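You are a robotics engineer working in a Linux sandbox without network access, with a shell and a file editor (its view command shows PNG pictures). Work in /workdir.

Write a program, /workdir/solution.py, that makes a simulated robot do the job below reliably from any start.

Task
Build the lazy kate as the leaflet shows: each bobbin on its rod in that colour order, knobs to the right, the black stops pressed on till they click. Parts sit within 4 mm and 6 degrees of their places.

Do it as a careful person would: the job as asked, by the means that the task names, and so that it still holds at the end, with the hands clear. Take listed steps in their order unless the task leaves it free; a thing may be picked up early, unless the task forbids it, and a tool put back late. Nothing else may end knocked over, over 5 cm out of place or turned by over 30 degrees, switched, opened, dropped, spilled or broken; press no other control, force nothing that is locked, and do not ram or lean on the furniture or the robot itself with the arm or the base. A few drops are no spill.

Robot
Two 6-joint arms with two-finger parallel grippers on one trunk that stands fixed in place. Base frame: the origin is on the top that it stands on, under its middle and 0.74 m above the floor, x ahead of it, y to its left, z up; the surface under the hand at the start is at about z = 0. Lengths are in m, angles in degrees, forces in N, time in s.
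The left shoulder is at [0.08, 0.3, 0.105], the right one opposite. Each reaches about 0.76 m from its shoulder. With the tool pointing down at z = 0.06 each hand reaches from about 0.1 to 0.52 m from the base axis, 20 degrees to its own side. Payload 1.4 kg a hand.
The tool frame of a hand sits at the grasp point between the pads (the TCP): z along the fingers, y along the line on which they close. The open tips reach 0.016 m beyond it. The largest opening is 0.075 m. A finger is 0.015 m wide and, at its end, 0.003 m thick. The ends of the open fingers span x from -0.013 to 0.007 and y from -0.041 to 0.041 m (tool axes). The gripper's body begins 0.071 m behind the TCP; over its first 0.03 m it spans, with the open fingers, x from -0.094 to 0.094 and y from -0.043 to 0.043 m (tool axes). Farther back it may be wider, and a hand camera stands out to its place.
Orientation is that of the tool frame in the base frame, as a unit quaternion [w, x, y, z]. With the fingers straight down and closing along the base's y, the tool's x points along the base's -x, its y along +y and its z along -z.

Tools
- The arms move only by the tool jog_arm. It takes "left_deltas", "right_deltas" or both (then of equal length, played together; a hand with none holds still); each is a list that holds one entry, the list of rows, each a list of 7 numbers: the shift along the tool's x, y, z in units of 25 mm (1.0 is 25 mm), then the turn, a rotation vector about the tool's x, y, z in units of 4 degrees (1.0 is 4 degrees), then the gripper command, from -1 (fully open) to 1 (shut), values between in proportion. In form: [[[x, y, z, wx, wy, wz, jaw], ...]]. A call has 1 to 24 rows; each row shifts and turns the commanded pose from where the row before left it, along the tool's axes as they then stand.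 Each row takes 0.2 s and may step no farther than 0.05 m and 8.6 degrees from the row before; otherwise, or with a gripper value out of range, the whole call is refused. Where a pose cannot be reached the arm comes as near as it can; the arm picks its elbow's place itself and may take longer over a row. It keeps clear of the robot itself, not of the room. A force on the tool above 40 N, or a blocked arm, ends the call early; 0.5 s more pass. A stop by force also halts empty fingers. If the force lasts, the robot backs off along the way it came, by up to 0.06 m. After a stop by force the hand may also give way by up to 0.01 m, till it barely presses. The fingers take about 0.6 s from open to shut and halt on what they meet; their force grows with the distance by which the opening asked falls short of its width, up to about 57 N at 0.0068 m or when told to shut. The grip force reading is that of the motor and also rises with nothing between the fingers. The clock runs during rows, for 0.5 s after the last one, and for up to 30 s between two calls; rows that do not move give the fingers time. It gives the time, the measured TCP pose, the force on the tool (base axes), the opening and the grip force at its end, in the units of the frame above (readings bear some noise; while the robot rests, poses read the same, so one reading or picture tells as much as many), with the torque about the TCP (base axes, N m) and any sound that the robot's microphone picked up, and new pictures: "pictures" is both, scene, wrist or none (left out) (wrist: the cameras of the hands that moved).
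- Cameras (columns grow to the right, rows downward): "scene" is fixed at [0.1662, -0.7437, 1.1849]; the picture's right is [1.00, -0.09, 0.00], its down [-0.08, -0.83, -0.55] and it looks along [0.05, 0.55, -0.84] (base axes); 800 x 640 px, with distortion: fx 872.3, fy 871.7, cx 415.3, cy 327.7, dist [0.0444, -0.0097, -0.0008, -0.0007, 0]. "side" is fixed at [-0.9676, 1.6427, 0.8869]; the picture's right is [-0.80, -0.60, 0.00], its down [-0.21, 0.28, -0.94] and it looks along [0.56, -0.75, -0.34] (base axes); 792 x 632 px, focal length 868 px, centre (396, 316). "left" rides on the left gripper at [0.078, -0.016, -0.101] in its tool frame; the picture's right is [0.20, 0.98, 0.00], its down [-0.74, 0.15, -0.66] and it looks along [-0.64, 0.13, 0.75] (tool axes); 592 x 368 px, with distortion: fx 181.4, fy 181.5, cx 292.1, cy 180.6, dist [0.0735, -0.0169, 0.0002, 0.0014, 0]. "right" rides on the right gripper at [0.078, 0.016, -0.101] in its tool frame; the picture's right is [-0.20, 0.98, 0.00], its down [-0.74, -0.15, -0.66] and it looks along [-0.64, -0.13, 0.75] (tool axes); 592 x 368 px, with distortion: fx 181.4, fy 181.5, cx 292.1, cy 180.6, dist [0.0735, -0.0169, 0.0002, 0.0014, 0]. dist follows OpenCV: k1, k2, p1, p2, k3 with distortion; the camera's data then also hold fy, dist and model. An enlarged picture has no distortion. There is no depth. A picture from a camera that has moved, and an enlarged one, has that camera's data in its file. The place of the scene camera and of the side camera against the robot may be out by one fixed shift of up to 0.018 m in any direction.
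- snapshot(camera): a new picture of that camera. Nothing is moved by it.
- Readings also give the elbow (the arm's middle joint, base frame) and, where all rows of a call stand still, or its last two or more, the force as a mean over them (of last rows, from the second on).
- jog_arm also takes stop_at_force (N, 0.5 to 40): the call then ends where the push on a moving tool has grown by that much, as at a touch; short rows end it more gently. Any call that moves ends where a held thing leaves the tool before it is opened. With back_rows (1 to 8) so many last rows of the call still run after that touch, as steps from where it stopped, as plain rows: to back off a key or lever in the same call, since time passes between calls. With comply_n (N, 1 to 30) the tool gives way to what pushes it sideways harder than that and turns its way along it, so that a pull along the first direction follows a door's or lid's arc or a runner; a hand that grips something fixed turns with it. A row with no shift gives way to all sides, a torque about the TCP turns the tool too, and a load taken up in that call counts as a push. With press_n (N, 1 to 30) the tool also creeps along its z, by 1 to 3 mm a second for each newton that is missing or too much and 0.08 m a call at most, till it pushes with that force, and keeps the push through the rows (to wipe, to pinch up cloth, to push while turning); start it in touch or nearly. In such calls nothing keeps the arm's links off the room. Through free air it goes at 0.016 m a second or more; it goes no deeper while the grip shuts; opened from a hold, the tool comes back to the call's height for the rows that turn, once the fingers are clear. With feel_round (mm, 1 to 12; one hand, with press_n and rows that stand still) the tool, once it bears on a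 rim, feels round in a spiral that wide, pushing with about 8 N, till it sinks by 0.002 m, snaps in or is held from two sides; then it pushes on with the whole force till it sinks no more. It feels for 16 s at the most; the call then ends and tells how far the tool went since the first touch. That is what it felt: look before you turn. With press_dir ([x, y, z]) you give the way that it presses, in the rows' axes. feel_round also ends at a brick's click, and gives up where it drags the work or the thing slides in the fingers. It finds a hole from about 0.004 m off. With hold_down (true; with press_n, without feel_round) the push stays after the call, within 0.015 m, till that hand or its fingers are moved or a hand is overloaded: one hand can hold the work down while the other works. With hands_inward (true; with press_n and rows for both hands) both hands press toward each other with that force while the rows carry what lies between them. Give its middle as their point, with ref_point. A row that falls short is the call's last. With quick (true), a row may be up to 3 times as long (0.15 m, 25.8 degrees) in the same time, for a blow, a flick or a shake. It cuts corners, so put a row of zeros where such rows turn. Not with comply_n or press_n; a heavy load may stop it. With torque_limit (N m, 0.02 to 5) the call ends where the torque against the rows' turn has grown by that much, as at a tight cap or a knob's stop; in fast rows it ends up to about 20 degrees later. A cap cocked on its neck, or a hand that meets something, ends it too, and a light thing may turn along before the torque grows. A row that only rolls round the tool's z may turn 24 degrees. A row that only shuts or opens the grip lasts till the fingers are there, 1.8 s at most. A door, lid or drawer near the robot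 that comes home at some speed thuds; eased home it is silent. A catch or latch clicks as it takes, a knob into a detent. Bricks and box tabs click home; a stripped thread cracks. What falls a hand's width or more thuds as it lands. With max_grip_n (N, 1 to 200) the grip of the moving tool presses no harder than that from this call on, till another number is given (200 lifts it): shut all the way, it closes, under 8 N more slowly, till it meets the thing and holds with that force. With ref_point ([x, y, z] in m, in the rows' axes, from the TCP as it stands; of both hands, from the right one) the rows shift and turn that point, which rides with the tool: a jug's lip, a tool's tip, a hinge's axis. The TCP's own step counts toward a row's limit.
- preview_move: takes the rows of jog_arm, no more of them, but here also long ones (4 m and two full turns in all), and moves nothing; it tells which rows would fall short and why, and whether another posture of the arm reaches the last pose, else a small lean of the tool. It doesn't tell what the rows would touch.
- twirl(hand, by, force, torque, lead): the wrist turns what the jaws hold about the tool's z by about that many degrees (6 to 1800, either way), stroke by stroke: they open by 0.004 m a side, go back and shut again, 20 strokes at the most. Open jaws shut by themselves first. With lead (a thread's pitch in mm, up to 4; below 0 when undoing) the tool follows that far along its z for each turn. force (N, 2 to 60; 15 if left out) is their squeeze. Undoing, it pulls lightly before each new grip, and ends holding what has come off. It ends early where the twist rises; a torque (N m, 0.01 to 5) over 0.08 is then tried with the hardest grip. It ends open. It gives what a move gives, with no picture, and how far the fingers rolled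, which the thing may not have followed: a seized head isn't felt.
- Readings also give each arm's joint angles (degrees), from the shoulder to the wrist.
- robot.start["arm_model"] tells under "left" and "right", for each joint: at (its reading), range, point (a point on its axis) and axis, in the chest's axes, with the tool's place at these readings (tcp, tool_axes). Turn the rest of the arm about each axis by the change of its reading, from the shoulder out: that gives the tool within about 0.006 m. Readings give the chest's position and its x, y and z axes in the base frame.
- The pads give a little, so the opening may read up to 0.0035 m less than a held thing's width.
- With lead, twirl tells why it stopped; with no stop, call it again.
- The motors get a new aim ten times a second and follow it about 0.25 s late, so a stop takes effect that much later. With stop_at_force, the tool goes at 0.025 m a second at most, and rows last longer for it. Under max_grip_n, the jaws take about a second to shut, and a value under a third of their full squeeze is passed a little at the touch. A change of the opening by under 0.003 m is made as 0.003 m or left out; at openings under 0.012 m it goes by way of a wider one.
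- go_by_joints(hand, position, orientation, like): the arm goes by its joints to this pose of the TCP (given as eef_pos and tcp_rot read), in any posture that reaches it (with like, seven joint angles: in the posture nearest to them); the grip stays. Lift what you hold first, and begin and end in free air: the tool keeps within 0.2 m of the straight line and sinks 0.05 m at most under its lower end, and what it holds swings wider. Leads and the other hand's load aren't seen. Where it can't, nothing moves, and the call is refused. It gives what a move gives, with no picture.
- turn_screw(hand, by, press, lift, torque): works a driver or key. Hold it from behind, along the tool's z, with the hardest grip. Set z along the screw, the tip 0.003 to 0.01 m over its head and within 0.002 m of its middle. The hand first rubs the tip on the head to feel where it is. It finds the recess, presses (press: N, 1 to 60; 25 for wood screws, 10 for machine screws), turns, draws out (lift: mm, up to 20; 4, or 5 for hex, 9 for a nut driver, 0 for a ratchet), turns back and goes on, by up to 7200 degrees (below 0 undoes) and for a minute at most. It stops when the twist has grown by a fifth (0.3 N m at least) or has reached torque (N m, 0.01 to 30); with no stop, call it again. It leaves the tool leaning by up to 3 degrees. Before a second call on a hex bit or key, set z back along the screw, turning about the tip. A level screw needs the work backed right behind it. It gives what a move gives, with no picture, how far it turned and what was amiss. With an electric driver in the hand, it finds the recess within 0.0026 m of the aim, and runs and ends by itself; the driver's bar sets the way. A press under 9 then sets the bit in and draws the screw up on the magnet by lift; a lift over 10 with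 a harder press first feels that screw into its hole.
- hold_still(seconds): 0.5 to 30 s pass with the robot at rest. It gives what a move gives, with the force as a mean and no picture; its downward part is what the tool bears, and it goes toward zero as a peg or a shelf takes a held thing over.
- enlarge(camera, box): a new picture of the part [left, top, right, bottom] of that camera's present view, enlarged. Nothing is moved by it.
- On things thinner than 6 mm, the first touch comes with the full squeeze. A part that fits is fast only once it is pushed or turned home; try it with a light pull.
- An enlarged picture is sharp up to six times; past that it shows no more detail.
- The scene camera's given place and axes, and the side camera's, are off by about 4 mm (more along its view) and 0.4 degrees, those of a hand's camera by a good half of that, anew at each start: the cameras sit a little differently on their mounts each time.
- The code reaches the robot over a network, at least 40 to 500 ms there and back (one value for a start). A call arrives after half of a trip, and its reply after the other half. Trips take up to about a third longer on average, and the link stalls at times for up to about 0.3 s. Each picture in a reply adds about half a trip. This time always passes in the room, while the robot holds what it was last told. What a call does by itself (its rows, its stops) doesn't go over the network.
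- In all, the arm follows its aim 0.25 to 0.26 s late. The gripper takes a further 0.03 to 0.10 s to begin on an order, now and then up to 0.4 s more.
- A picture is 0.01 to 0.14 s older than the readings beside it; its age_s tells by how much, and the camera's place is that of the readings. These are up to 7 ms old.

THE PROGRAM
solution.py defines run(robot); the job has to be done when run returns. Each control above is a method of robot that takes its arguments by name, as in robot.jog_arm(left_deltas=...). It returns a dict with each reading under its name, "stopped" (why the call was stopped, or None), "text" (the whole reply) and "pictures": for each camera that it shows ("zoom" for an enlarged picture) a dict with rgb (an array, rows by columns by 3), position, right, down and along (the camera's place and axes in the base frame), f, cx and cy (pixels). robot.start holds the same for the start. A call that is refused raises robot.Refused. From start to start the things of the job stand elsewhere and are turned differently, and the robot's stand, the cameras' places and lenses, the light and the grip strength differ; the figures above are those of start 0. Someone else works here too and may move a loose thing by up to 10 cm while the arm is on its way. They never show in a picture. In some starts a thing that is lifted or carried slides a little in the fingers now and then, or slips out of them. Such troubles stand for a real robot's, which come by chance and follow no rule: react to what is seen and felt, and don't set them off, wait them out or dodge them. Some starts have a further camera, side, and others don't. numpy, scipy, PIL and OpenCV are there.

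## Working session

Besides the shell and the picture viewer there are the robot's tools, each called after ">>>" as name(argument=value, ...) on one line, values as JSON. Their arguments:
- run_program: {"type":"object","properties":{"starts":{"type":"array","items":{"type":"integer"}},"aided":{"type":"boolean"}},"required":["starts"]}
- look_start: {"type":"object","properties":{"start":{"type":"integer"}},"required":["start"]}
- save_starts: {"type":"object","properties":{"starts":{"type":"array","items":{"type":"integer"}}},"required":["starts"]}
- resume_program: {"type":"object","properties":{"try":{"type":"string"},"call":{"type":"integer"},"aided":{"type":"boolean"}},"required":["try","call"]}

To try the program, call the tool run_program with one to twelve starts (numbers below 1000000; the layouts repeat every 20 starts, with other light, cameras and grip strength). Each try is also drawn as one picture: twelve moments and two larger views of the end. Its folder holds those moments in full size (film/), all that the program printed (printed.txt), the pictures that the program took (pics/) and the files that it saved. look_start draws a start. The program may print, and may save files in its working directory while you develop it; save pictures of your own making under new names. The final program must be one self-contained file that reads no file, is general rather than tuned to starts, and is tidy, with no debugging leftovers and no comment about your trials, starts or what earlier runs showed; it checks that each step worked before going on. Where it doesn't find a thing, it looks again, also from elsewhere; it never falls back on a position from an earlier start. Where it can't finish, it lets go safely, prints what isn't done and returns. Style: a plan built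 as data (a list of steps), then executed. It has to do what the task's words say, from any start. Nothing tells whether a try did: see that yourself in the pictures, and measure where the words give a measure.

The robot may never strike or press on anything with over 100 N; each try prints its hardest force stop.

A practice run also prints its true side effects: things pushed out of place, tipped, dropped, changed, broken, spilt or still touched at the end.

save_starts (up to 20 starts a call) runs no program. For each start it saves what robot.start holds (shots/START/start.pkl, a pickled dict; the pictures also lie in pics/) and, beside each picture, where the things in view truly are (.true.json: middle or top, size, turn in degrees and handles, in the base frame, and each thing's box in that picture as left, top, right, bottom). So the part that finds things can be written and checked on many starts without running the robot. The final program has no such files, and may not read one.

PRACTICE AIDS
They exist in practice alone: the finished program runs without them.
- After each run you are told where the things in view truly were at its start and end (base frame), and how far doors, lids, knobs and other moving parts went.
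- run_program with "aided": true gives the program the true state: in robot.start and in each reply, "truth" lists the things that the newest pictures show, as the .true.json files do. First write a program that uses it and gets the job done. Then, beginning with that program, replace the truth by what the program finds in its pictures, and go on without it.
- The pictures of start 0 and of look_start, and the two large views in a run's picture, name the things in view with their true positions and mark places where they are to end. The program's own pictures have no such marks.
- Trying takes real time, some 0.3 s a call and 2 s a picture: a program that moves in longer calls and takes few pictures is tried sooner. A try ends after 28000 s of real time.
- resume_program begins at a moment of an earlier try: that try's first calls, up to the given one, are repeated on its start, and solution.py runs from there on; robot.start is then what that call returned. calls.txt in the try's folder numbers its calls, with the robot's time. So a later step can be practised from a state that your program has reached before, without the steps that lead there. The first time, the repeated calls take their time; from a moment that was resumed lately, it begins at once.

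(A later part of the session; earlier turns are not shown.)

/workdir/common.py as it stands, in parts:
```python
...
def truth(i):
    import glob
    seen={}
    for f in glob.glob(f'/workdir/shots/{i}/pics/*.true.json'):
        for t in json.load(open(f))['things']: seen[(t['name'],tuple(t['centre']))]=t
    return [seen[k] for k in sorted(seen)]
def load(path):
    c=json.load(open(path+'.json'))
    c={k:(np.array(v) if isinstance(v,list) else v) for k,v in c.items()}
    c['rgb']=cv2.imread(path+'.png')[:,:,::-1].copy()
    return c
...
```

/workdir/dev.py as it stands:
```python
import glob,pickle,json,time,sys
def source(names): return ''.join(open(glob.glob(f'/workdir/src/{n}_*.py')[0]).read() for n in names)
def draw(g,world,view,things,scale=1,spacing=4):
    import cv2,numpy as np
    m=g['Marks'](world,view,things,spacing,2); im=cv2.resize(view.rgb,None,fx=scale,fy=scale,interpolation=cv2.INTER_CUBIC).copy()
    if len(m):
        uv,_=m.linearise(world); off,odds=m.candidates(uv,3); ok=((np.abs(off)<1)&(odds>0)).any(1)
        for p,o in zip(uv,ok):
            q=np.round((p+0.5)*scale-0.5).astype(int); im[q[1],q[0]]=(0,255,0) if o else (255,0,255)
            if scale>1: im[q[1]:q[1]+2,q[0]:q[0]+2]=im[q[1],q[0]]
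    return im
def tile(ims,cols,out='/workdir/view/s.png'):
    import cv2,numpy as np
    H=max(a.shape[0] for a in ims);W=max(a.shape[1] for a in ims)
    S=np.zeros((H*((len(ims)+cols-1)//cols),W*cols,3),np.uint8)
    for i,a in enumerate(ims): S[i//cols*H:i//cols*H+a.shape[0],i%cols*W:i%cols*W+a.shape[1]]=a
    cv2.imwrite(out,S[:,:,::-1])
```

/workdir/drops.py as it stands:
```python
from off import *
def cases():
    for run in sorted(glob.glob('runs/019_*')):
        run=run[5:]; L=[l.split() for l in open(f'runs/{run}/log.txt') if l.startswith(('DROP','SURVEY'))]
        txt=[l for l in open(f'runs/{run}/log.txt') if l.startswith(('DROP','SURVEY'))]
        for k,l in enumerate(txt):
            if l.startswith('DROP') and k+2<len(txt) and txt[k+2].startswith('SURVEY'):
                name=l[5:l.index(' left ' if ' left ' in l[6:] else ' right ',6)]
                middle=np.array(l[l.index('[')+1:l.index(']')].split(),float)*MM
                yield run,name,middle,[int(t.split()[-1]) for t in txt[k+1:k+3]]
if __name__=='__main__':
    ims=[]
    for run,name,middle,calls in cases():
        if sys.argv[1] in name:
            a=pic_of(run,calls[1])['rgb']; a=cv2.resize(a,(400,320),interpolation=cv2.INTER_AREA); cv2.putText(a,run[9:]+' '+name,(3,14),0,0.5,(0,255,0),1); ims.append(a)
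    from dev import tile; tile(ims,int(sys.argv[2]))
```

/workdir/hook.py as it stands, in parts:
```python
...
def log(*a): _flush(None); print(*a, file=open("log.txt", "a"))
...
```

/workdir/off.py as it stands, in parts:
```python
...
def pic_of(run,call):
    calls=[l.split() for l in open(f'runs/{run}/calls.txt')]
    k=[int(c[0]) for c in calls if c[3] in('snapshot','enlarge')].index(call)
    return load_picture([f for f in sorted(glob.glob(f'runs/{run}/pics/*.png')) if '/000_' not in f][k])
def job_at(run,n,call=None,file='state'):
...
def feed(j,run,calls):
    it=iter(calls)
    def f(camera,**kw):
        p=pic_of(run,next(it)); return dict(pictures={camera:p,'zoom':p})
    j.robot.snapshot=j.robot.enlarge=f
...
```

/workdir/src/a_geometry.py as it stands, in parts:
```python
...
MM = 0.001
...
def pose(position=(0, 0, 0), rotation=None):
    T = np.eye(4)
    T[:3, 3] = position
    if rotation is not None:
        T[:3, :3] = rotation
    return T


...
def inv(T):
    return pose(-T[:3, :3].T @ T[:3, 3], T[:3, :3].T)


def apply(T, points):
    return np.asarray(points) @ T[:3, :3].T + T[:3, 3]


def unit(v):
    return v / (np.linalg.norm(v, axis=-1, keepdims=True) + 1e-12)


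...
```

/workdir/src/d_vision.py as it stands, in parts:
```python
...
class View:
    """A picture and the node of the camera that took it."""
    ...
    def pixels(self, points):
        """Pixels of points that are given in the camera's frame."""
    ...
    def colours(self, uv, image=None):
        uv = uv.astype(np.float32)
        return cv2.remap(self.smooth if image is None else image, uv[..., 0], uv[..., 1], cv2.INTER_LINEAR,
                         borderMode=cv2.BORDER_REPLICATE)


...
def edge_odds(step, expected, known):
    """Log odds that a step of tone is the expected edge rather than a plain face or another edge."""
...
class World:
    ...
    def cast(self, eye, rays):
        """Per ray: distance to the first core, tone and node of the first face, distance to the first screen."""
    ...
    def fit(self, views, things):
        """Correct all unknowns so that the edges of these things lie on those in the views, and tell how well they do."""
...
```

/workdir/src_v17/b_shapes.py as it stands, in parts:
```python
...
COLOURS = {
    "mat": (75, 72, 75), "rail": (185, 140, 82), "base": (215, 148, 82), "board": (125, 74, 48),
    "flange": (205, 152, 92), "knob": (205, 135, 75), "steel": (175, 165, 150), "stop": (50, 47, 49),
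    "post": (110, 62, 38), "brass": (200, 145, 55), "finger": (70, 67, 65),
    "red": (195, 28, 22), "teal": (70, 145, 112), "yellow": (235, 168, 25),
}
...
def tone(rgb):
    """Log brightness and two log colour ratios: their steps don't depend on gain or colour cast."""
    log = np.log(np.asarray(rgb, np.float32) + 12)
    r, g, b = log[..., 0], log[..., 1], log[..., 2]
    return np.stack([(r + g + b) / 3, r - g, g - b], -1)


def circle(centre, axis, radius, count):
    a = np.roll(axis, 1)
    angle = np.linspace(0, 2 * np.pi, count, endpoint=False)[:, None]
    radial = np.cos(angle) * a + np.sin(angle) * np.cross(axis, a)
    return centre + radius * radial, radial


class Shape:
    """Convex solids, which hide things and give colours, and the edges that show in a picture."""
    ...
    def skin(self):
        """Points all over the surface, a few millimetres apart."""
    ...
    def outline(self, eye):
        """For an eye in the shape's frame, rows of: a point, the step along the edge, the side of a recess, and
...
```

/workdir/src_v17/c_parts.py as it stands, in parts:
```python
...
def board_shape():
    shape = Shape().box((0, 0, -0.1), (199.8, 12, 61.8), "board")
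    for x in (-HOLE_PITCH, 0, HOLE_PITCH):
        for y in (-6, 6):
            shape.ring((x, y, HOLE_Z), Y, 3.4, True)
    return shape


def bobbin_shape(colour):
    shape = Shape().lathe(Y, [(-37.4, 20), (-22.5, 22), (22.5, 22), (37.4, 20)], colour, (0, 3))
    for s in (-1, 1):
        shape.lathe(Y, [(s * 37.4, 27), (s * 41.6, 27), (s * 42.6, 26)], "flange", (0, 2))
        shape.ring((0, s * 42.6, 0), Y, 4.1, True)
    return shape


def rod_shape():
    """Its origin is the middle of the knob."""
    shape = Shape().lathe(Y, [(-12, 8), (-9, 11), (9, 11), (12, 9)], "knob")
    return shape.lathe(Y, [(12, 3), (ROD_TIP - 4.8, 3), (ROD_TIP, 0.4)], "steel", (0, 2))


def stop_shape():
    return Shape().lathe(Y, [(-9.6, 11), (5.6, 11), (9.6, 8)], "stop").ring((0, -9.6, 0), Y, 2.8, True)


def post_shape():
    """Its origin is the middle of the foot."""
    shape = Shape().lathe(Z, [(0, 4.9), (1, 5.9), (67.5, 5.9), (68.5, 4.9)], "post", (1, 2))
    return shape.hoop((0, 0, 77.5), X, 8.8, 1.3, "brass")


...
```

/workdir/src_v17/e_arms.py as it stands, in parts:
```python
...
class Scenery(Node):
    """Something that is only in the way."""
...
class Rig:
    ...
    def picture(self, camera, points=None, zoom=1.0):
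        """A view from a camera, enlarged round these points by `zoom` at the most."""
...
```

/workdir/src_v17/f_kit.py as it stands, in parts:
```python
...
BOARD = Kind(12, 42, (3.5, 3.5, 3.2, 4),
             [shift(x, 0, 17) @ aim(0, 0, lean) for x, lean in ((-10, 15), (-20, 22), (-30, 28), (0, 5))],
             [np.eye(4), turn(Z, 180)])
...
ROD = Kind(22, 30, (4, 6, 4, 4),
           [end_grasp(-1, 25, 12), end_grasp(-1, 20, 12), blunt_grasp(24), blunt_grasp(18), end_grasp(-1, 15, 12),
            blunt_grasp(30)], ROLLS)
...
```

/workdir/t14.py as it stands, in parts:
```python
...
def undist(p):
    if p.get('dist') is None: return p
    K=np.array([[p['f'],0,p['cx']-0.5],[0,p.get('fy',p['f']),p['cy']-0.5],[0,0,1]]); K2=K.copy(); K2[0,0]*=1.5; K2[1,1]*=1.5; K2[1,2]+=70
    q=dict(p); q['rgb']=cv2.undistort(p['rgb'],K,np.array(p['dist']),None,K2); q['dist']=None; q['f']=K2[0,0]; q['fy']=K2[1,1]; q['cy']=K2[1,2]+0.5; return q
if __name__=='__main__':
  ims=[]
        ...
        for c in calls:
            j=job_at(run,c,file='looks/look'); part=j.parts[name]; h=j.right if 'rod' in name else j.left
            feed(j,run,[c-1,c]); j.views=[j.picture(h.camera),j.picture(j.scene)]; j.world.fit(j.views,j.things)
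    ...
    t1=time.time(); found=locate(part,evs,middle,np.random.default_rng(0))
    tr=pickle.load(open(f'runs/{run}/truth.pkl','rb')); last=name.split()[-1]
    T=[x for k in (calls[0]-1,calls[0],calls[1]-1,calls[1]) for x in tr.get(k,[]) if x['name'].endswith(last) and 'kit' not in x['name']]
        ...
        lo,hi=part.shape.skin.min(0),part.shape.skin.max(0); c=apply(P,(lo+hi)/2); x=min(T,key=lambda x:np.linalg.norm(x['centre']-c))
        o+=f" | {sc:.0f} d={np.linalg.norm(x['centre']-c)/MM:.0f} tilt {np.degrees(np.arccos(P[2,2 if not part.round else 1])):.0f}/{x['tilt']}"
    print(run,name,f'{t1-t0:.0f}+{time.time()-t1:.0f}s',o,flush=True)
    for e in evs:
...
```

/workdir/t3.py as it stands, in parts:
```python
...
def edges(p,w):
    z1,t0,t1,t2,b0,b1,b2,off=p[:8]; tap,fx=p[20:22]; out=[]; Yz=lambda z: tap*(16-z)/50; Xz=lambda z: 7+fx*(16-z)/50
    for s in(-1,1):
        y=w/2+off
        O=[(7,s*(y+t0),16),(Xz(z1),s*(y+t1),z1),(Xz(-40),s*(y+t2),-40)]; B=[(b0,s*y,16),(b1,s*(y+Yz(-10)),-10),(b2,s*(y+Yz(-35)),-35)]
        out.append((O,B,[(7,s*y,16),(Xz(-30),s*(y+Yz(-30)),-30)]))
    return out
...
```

View /workdir/view/s.png

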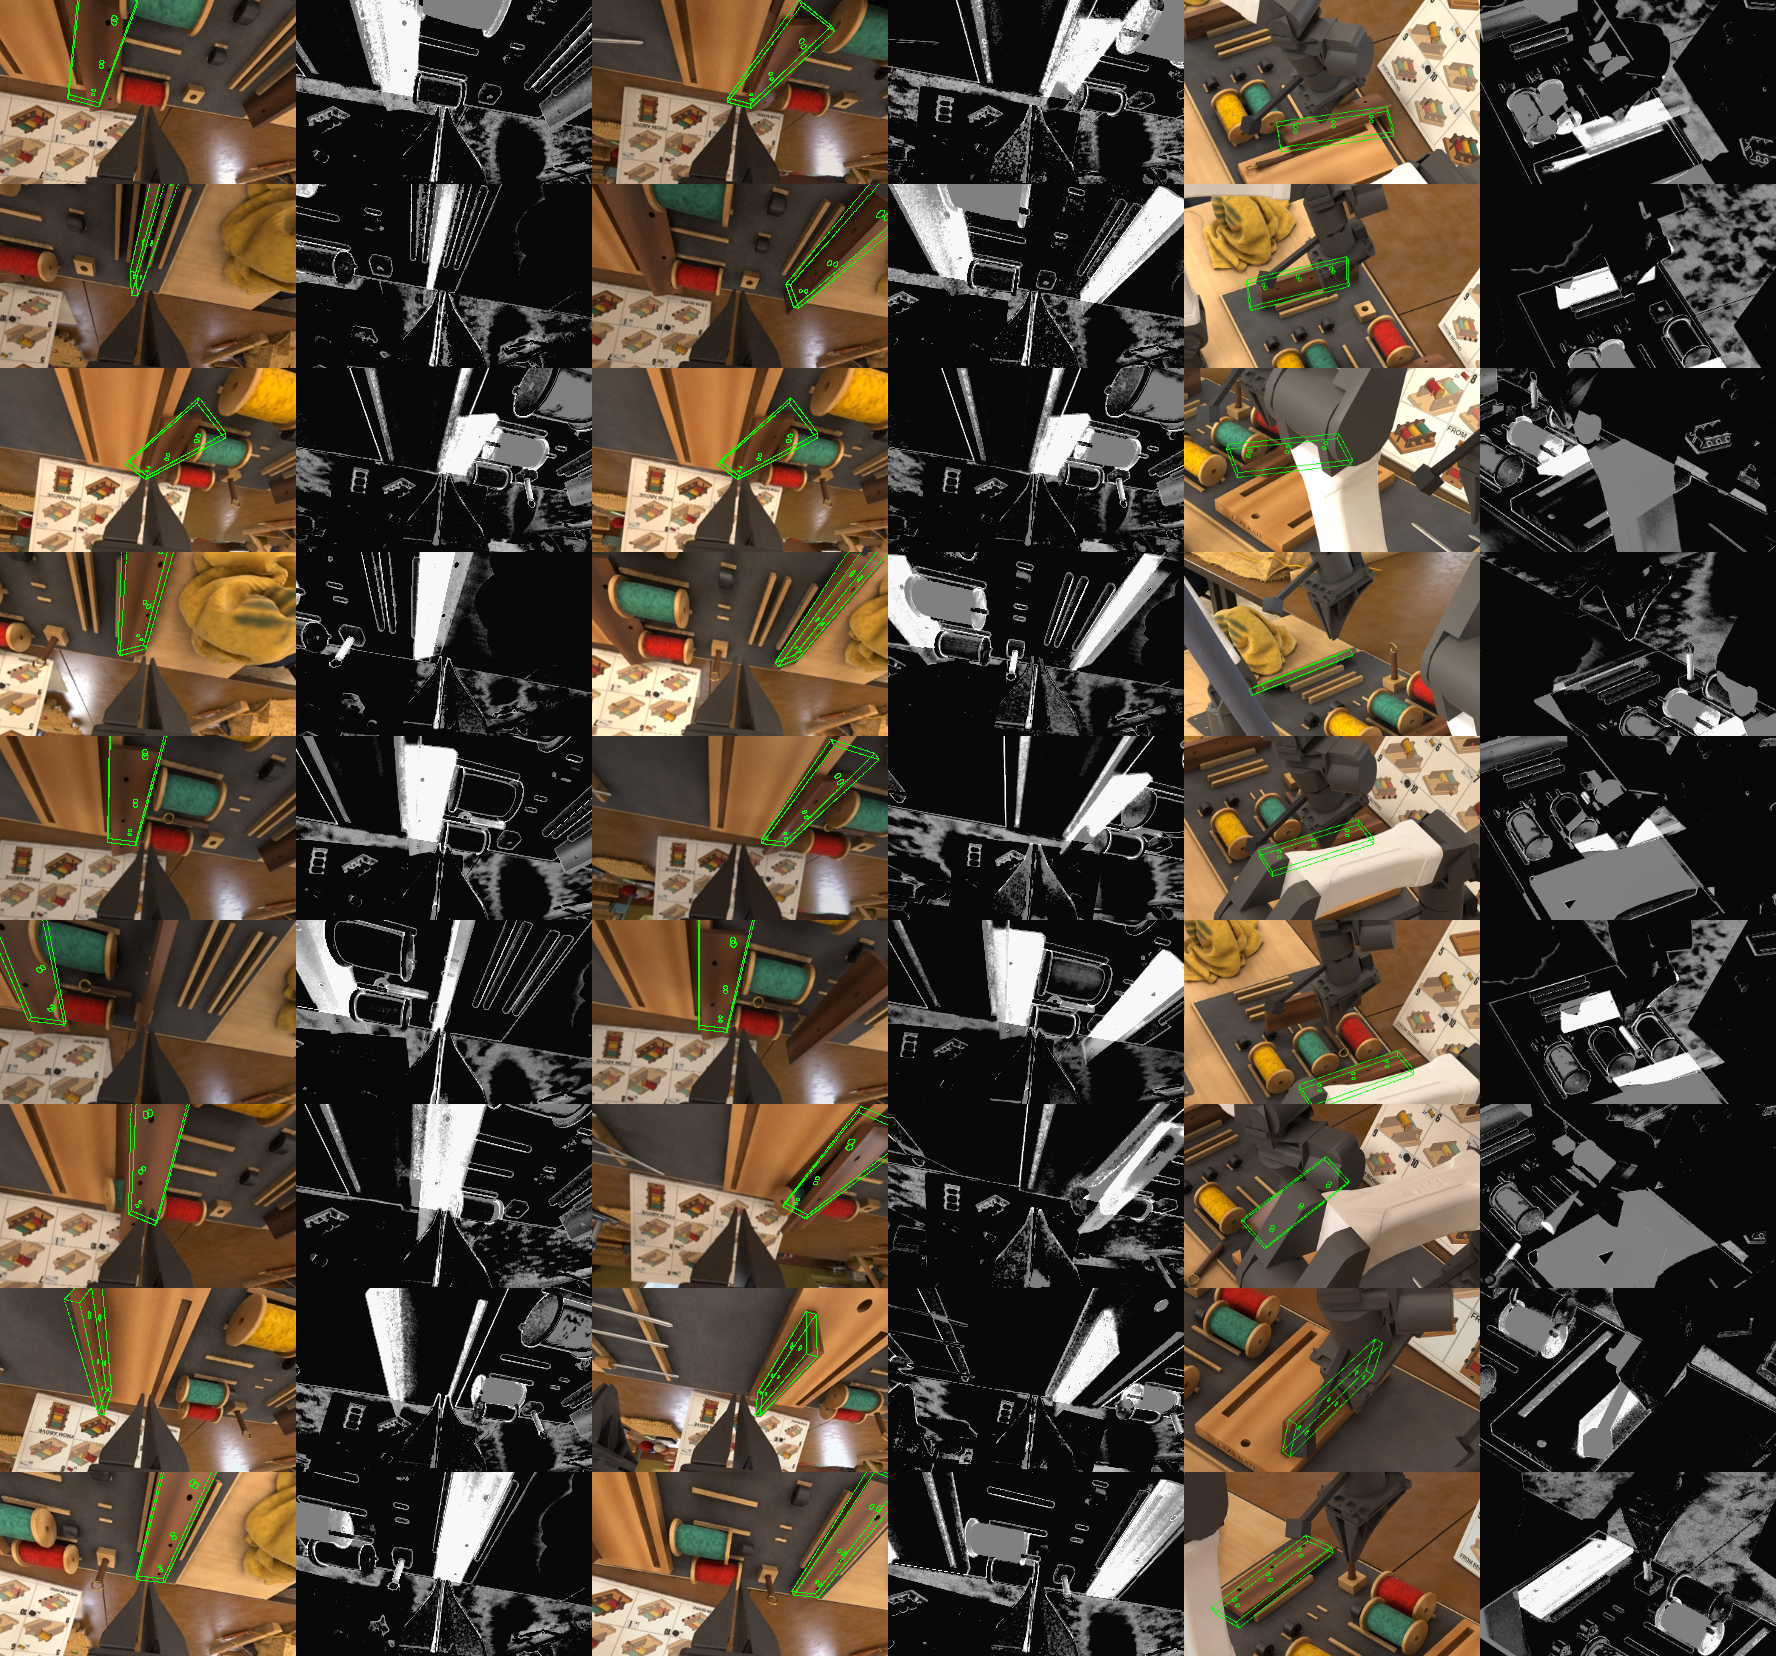

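```bash
cd /workdir && cat > t16.py <<'EOF'
from drops import *
from dev import tile
from t14 import undist
_solid=Shape.solid
def rims(shape,count):
    rows=[]
    for index,(planes,centre,_,material) in enumerate(shape.solids):
        corners=shape.corners[index]; hull=ConvexHull(corners)
        for k in range(3):
            a,b=corners[np.delete(hull.simplices,k,1)].transpose(1,0,2)
            rows.append(np.c_[a,b,hull.equations[:,:3],hull.equations[hull.neighbors[:,k],:3],np.tile(centre,(len(a),1)),np.full(len(a),index)])
    rows=np.vstack(rows); rng=np.random.default_rng(0)
    w=np.linalg.norm(rows[:,:3]-rows[:,3:6],axis=1)*(np.linalg.norm(rows[:,6:9]-rows[:,9:12],axis=1)>0.02)
    rows=rows[rng.choice(len(rows),count,p=w/w.sum())]
    p=rows[:,:3]+rng.random((count,1))*(rows[:,3:6]-rows[:,:3]); inner=p+(rows[:,12:15]-p)*(1-np.sqrt(rng.random((count,1))))
    return np.stack([p,inner,rows[:,6:9],rows[:,9:12]]).astype(np.float32),[shape.solids[int(i)][3] for i in rows[:,15]]
def solid(self,corners,material):
    self.__dict__.setdefault('corners',[]).append(np.asarray(corners,float)*MM); return _solid(self,corners,material)
Shape.solid=solid
SH={'board':board_shape(),'rod':rod_shape(),'stop':stop_shape(),'post':post_shape(),'bobbin':bobbin_shape('teal')}
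STEP=2; CL=2; EPS=0.5; UNK=12; REG=float(os.environ.get('REG',1)); RE=3
class Evidence:
    def __init__(s,world,view,materials):
        s.view=view; s.camera=view.camera.T
        v,u=np.mgrid[:view.extent[1]:STEP,:view.extent[0]:STEP]; uv=np.stack([u,v],-1)
        rays=unit(np.c_[(uv.reshape(-1,2)-view.centre)/view.focus,np.ones(u.size)])
        core,look,_,screened=(a.reshape(*u.shape,*a.shape[1:]) for a in world.cast(s.camera[:3,3],rays@s.camera[:3,:3].T))
        s.depth=np.minimum(core,screened); s.depth[[0,-1]]=s.depth[:,[0,-1]]=0
        tones=tone(view.colours(uv)); mat=tone(COLOURS['mat'])
        tones-=np.median(tones[(screened>core)&np.isclose(look[...,1],mat[1],atol=1e-3)],0)
        def density(c):
            c=(c-mat)*(1,0.75,0.75)-(0.1,0,0); w=np.stack([np.full(c.shape[:-1],0.33),*(0.03+0.1*np.abs(c[...,k])+0.03*np.hypot(c[...,1],c[...,2]) for k in (1,2))],-1)
            return np.exp(-0.5*np.sum(((tones-c)/w)**2,-1))/w.prod(-1)/15.7+EPS
        usual=np.nan_to_num(density(look),nan=UNK)
        s.maps=np.array([np.clip(np.log(density(tone(COLOURS[m]))/usual),-CL,CL) for m in materials],np.float32)
        image=cv2.GaussianBlur(view.smooth,(0,0),1.0)
        steps=[tone(view.colours(uv-RE*d,image))-tone(view.colours(uv+RE*d,image)) for d in circle(0,Z,1,16)[0][:,:2]]
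        s.edges=np.array([[np.maximum(edge_odds(st,np.nan_to_num(tone(COLOURS[m])-look-(0.15,0,0)),~np.isnan(look[...,0])),-1) for st in steps] for m in materials],np.float32)
    def score(s,R,t,rim,kinds):
        C=s.camera; Rc=(C[:3,:3].T@R).astype(np.float32); tc=((t-C[:3,3])@C[:3,:3]).astype(np.float32)
        eye=-np.einsum('nij,ni->nj',Rc,tc)
        a,b=(eye@n.T-np.sum(n*rim[0],1) for n in rim[2:])
        i,k=np.nonzero(a*b<0); Ri=Rc[i]; ti=tc[i]
        def px(q):
            q=np.einsum('nij,nj->ni',Ri,q)+ti
            return (q[:,:2]/np.maximum(q[:,2:],1e-3)*s.view.focus.astype(np.float32)+s.view.centre.astype(np.float32))/STEP+0.5,np.sqrt(np.einsum('ni,ni->n',q,q))
        normal=rim[2,k]*np.abs(b[i,k,None])+rim[3,k]*np.abs(a[i,k,None]); n=np.einsum('nij,nj->ni',Ri,normal)
        way=np.round(np.arctan2(n[:,1],n[:,0])*8/np.pi).astype(int)%16
        tot=0; lim=np.array(s.depth.shape[::-1],np.float32)-1
        for q in (0,1):
            uv,d=px(rim[q,k]); u,v=np.clip(uv,0,lim).astype(np.int32).T
            tot=tot+(d<s.depth[v,u]+0.006)*(s.edges[kinds[k],way,v,u] if q==0 else REG*s.maps[kinds[k],v,u])
        return np.bincount(i,tot,len(R))
def locate(part,evs,middle,rng,rim,kinds,keep=6):
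    centre=rim[0].mean(0); rim=rim.copy(); rim[:2]-=centre; points=rim[0]
    def score(R,t,few=None):
        out=[]
        for k in range(0,len(R),1000):
            r,q=R[k:k+1000],t[k:k+1000]
            low=(r[:,2]@points.T).min(1)+q[:,2]
            out.append(sum(e.score(r,q,rim[:,:few],kinds[:few]) for e in evs)-np.maximum(-low,0)/MM*5-np.maximum(low-0.03,0)/MM*1)
        return np.concatenate(out)
    N=60000
    ang=np.c_[rng.uniform(-180,180,N),rng.choice([0,90],N)*(part.kind is not BOARD and part.kind is not ROD)+rng.normal(0,10,N),rng.uniform(-180,180,N)]
    R=Rotation.from_euler('ZYX' if part.kind is BOARD else 'ZXY' if part.round else 'ZYZ',ang,degrees=True).as_matrix()
    t=np.c_[middle[:2]+rng.normal(0,0.07,(N,2)),-(R[:,2]@points.T).min(1)+0.005+rng.exponential(0.015,N)]
    sc=score(R,t,len(kinds)//3)
    lever=np.maximum([np.linalg.norm(np.delete(points,a,1),axis=1).max() for a in range(3)],0.012)
    for count,mm in ((600,10),(300,8),(150,6),(75,4),(40,3),(20,2)):
        order=np.argsort(-sc); _,first=np.unique(np.round(t[order]/0.006),axis=0,return_index=True); best=order[np.sort(first)][:count]
        R,t=R[best],t[best]; n=len(R)
        for _ in range(6):
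            K=12; amp=rng.random((n,K,1))*(rng.random((n,K,6))<0.6)*rng.normal(size=(n,K,6))*mm*MM*1.5; amp[:,0]=0
            R2=(R[:,None]@Rotation.from_rotvec((amp[...,3:]/lever).reshape(-1,3)).as_matrix().reshape(n,K,3,3)); t2=t[:,None]+np.einsum('nij,nkj->nki',R,amp[...,:3])
            s2=score(R2.reshape(-1,3,3),t2.reshape(-1,3)).reshape(n,K); b=s2.argmax(1); i=np.arange(n)
            R,t,sc=R2[i,b],t2[i,b],s2[i,b]
    out=[]
    for k in np.argsort(-sc):
        if all(np.linalg.norm(t[k]-q)>0.012 for _,_,q in out): out.append((sc[k],pose(t[k]-R[k]@centre,R[k]),t[k]))
    return out[:keep]
if __name__=='__main__':
  ims=[]
  for run,name,middle,calls in cases():
    if sys.argv[1] not in name: continue
    rim,mats=rims(SH[name.split()[-1]],160 if 'board' in name else 400); names=sorted(set(mats)); kinds=np.array([names.index(m) for m in mats])
    try:
        evs=[]; t0=time.time()
        for c in calls:
            j=job_at(run,c,file='looks/look'); part=j.parts[name]; h=j.right if 'rod' in name else j.left
            feed(j,run,[c-1,c]); j.views=[j.picture(h.camera),j.picture(j.scene)]; j.world.fit(j.views,j.things)
            evs.append(Evidence(j.world,View(undist(pic_of(run,c-1)),Scenery('c',h.camera.T)),names))
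        evs.append(Evidence(j.world,View(pic_of(run,c),Scenery('c',j.scene.T)),names))
    except FileNotFoundError as e: print(run,name,'skip',repr(e)); continue
    t1=time.time(); found=locate(part,evs,middle,np.random.default_rng(0),rim,kinds)
    tr=pickle.load(open(f'runs/{run}/truth.pkl','rb')); last=name.split()[-1]
    T=[x for k in (calls[0]-1,calls[0],calls[1]-1,calls[1]) for x in tr.get(k,[]) if x['name'].endswith(last) and 'kit' not in x['name']]
    o=''
    for sc,P,_ in found[:4]:
        if not T: break
        lo,hi=part.shape.skin.min(0),part.shape.skin.max(0); c=apply(P,(lo+hi)/2); x=min(T,key=lambda x:np.linalg.norm(x['centre']-c))
        o+=f" | {sc:.0f} d={np.linalg.norm(x['centre']-c)/MM:.0f} tilt {np.degrees(np.arccos(P[2,2 if not part.round else 1])):.0f}/{x['tilt']}"
    print(run,name,f'{t1-t0:.0f}+{time.time()-t1:.0f}s',o,flush=True)
    for e in evs:
        a=cv2.resize(e.view.rgb,e.depth.shape[::-1],interpolation=cv2.INTER_AREA); b=cv2.cvtColor((e.maps.max(0)*60+128).astype(np.uint8),cv2.COLOR_GRAY2RGB)
        for q in (e.view.pixels(apply(inv(e.camera)@found[0][1],part.shape.outline(apply(inv(found[0][1]),e.camera[:3,3]))[:,:3]))/STEP).round().astype(int):
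            if 0<=q[0]<a.shape[1] and 0<=q[1]<a.shape[0]: a[q[1],q[0]]=(0,255,0)
        ims+=[cv2.resize(x,(296,x.shape[0]*296//x.shape[1]))[:184] for x in (a,b)]
  tile(ims[:54],6,f'/workdir/view/{sys.argv[1]}.png')
EOF
export OMP_NUM_THREADS=1 OPENBLAS_NUM_THREADS=1; (timeout 570 python3 t16.py board > o1.txt 2>&1 &  (for k in rod stop post bobbin; do timeout 300 python3 t16.py $k; done) > o2.txt 2>&1; wait); cat o1.txt o2.txt
```

```text
019_start122 right board 4+7s  | 676 d=7 tilt 65/114 | 588 d=9 tilt 67/114 | 548 d=22 tilt 66/114 | 535 d=41 tilt 122/114
019_start122 left board 2+6s  | 619 d=10 tilt 179/0 | 604 d=11 tilt 179/0 | 575 d=26 tilt 85/0 | 509 d=27 tilt 85/0
019_start123 right board 3+7s  | 547 d=10 tilt 115/113 | 513 d=66 tilt 79/113 | 510 d=40 tilt 63/113 | 499 d=15 tilt 115/113
019_start123 left board 3+7s  | 461 d=4 tilt 62/119 | 422 d=6 tilt 62/119 | 246 d=42 tilt 118/119 | 244 d=44 tilt 84/119
019_start125 right board 4+7s  | 592 d=5 tilt 112/65 | 529 d=5 tilt 117/65 | 493 d=20 tilt 117/65 | 456 d=20 tilt 64/65
019_start125 left board 2+7s  | 611 d=12 tilt 14/1 | 608 d=10 tilt 168/1 | 590 d=28 tilt 177/1 | 558 d=39 tilt 81/1
019_start126 right board 4+9s  | 394 d=13 tilt 106/68 | 362 d=16 tilt 64/68 | 346 d=9 tilt 65/68 | 343 d=19 tilt 17/68
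019_start126 left board skip FileNotFoundError(2, 'No such file or directory')
019_start129 right board 5+7s  | 535 d=9 tilt 179/4 | 524 d=8 tilt 2/4 | 468 d=24 tilt 26/4 | 457 d=19 tilt 62/4
019_start129 left board 3+8s  | 821 d=11 tilt 94/90 | 769 d=10 tilt 94/90 | 739 d=23 tilt 86/90 | 694 d=36 tilt 177/90
019_start130 right board 4+7s  | 308 d=25 tilt 18/25 | 306 d=40 tilt 17/25 | 299 d=54 tilt 171/25 | 288 d=80 tilt 9/25
019_start130 left board 3+7s  | 412 d=26 tilt 133/59 | 387 d=17 tilt 140/59 | 384 d=22 tilt 125/59 | 373 d=23 tilt 119/59
019_start131 right board 4+7s  | 492 d=3 tilt 178/0 | 468 d=2 tilt 178/0 | 454 d=17 tilt 179/0 | 399 d=12 tilt 178/0
019_start131 left board 3+7s  | 651 d=3 tilt 1/0 | 606 d=4 tilt 179/0 | 473 d=32 tilt 19/20 | 472 d=15 tilt 162/20
019_start133 right board 4+7s  | 610 d=12 tilt 1/0 | 540 d=12 tilt 2/0 | 489 d=41 tilt 2/0 | 465 d=28 tilt 178/0
019_start133 left board skip FileNotFoundError(2, 'No such file or directory')
019_start134 left board 3+8s  | 501 d=8 tilt 92/90 | 467 d=22 tilt 90/90 | 436 d=11 tilt 92/90 | 434 d=12 tilt 85/90
019_start122 far rod 3+4s  | 527 d=10 tilt 105/102 | 420 d=13 tilt 95/102 | 400 d=20 tilt 105/102 | 397 d=7 tilt 89/90
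019_start123 far rod 4+4s  | 578 d=2 tilt 82/79 | 506 d=4 tilt 89/90 | 484 d=15 tilt 83/79 | 444 d=3 tilt 94/90
019_start125 far rod 4+7s  | 433 d=5 tilt 78/82 | 421 d=6 tilt 96/90 | 401 d=18 tilt 83/90 | 348 d=7 tilt 91/90
019_start126 far rod 5+5s  | 454 d=10 tilt 75/73 | 414 d=22 tilt 87/73 | 404 d=24 tilt 75/90 | 394 d=13 tilt 66/73
019_start129 far rod 4+5s  | 519 d=6 tilt 87/83 | 417 d=10 tilt 88/90 | 396 d=8 tilt 91/90 | 373 d=41 tilt 90/83
019_start130 far rod 3+5s  | 708 d=14 tilt 88/88 | 632 d=14 tilt 86/88 | 536 d=41 tilt 93/88 | 500 d=15 tilt 110/88
019_start131 far rod 4+5s  | 495 d=10 tilt 84/79 | 445 d=5 tilt 87/79 | 417 d=4 tilt 90/90 | 410 d=16 tilt 65/79
019_start133 far rod 4+6s  | 516 d=8 tilt 81/79 | 387 d=11 tilt 91/90 | 368 d=27 tilt 75/79 | 361 d=17 tilt 104/79
019_start134 far rod 3+5s  | 440 d=9 tilt 70/69 | 437 d=12 tilt 73/69 | 408 d=21 tilt 82/90 | 385 d=9 tilt 91/90
019_start123 far stop 3+7s  | 614 d=3 tilt 22/89 | 518 d=11 tilt 38/89 | 327 d=76 tilt 28/90 | 326 d=39 tilt 6/89
019_start125 far stop 5+8s  | 410 d=5 tilt 30/90 | 326 d=52 tilt 52/90 | 316 d=21 tilt 30/90 | 308 d=47 tilt 57/90
019_start129 far stop 3+6s  | 534 d=29 tilt 16/90 | 456 d=39 tilt 19/90 | 454 d=19 tilt 91/90 | 426 d=17 tilt 32/90
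019_start130 far stop 3+6s  | 642 d=8 tilt 34/90 | 521 d=16 tilt 46/90 | 498 d=41 tilt 128/90 | 471 d=27 tilt 138/90
019_start131 far stop 3+7s  | 891 d=4 tilt 20/0 | 589 d=2 tilt 15/90 | 479 d=19 tilt 7/0 | 434 d=15 tilt 60/90
019_start133 far stop 3+7s  | 545 d=11 tilt 62/90 | 464 d=12 tilt 149/90 | 395 d=17 tilt 32/90 | 367 d=21 tilt 28/90
019_start122 post 5+8s  | 419 d=13 tilt 84/78 | 348 d=50 tilt 88/78 | 313 d=31 tilt 93/78 | 298 d=130 tilt 89/78
019_start125 post 4+7s  | 399 d=7 tilt 90/90 | 258 d=21 tilt 110/90 | 215 d=11 tilt 97/90 | 213 d=58 tilt 85/90
019_start126 post 4+9s  | 323 d=93 tilt 83/101 | 319 d=100 tilt 77/101 | 316 d=164 tilt 81/101 | 307 d=110 tilt 45/101
019_start133 post 4+8s  | 190 d=112 tilt 89/90 | 181 d=106 tilt 88/90 | 163 d=135 tilt 77/90 | 157 d=156 tilt 68/90
019_start134 post 4+8s  | 515 d=6 tilt 2/0 | 432 d=84 tilt 117/0 | 387 d=52 tilt 114/0 | 355 d=45 tilt 86/0
019_start122 teal bobbin 5+6s  | 652 d=9 tilt 91/90 | 380 d=16 tilt 43/90 | 278 d=34 tilt 53/90 | 265 d=27 tilt 23/90
019_start123 teal bobbin 5+9s  | 863 d=3 tilt 89/90 | 533 d=13 tilt 111/90 | 407 d=22 tilt 42/90 | 313 d=16 tilt 69/90
019_start126 teal bobbin 5+7s  | 380 d=10 tilt 87/97 | 320 d=19 tilt 105/97 | 255 d=6 tilt 106/97 | 220 d=32 tilt 86/97
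019_start129 teal bobbin 4+10s  | 746 d=10 tilt 91/90 | 514 d=21 tilt 52/90 | 359 d=33 tilt 71/90 | 326 d=22 tilt 86/90
019_start130 teal bobbin 5+8s  | 440 d=12 tilt 102/107 | 320 d=7 tilt 119/107 | 239 d=30 tilt 92/107 | 207 d=37 tilt 105/107
019_start131 teal bobbin 6+10s  | 643 d=7 tilt 106/104 | 513 d=8 tilt 74/104 | 366 d=21 tilt 94/104 | 361 d=21 tilt 117/104
019_start134 teal bobbin 5+8s  | 631 d=11 tilt 75/109 | 558 d=24 tilt 94/109 | 460 d=6 tilt 82/109 | 451 d=18 tilt 127/109
```

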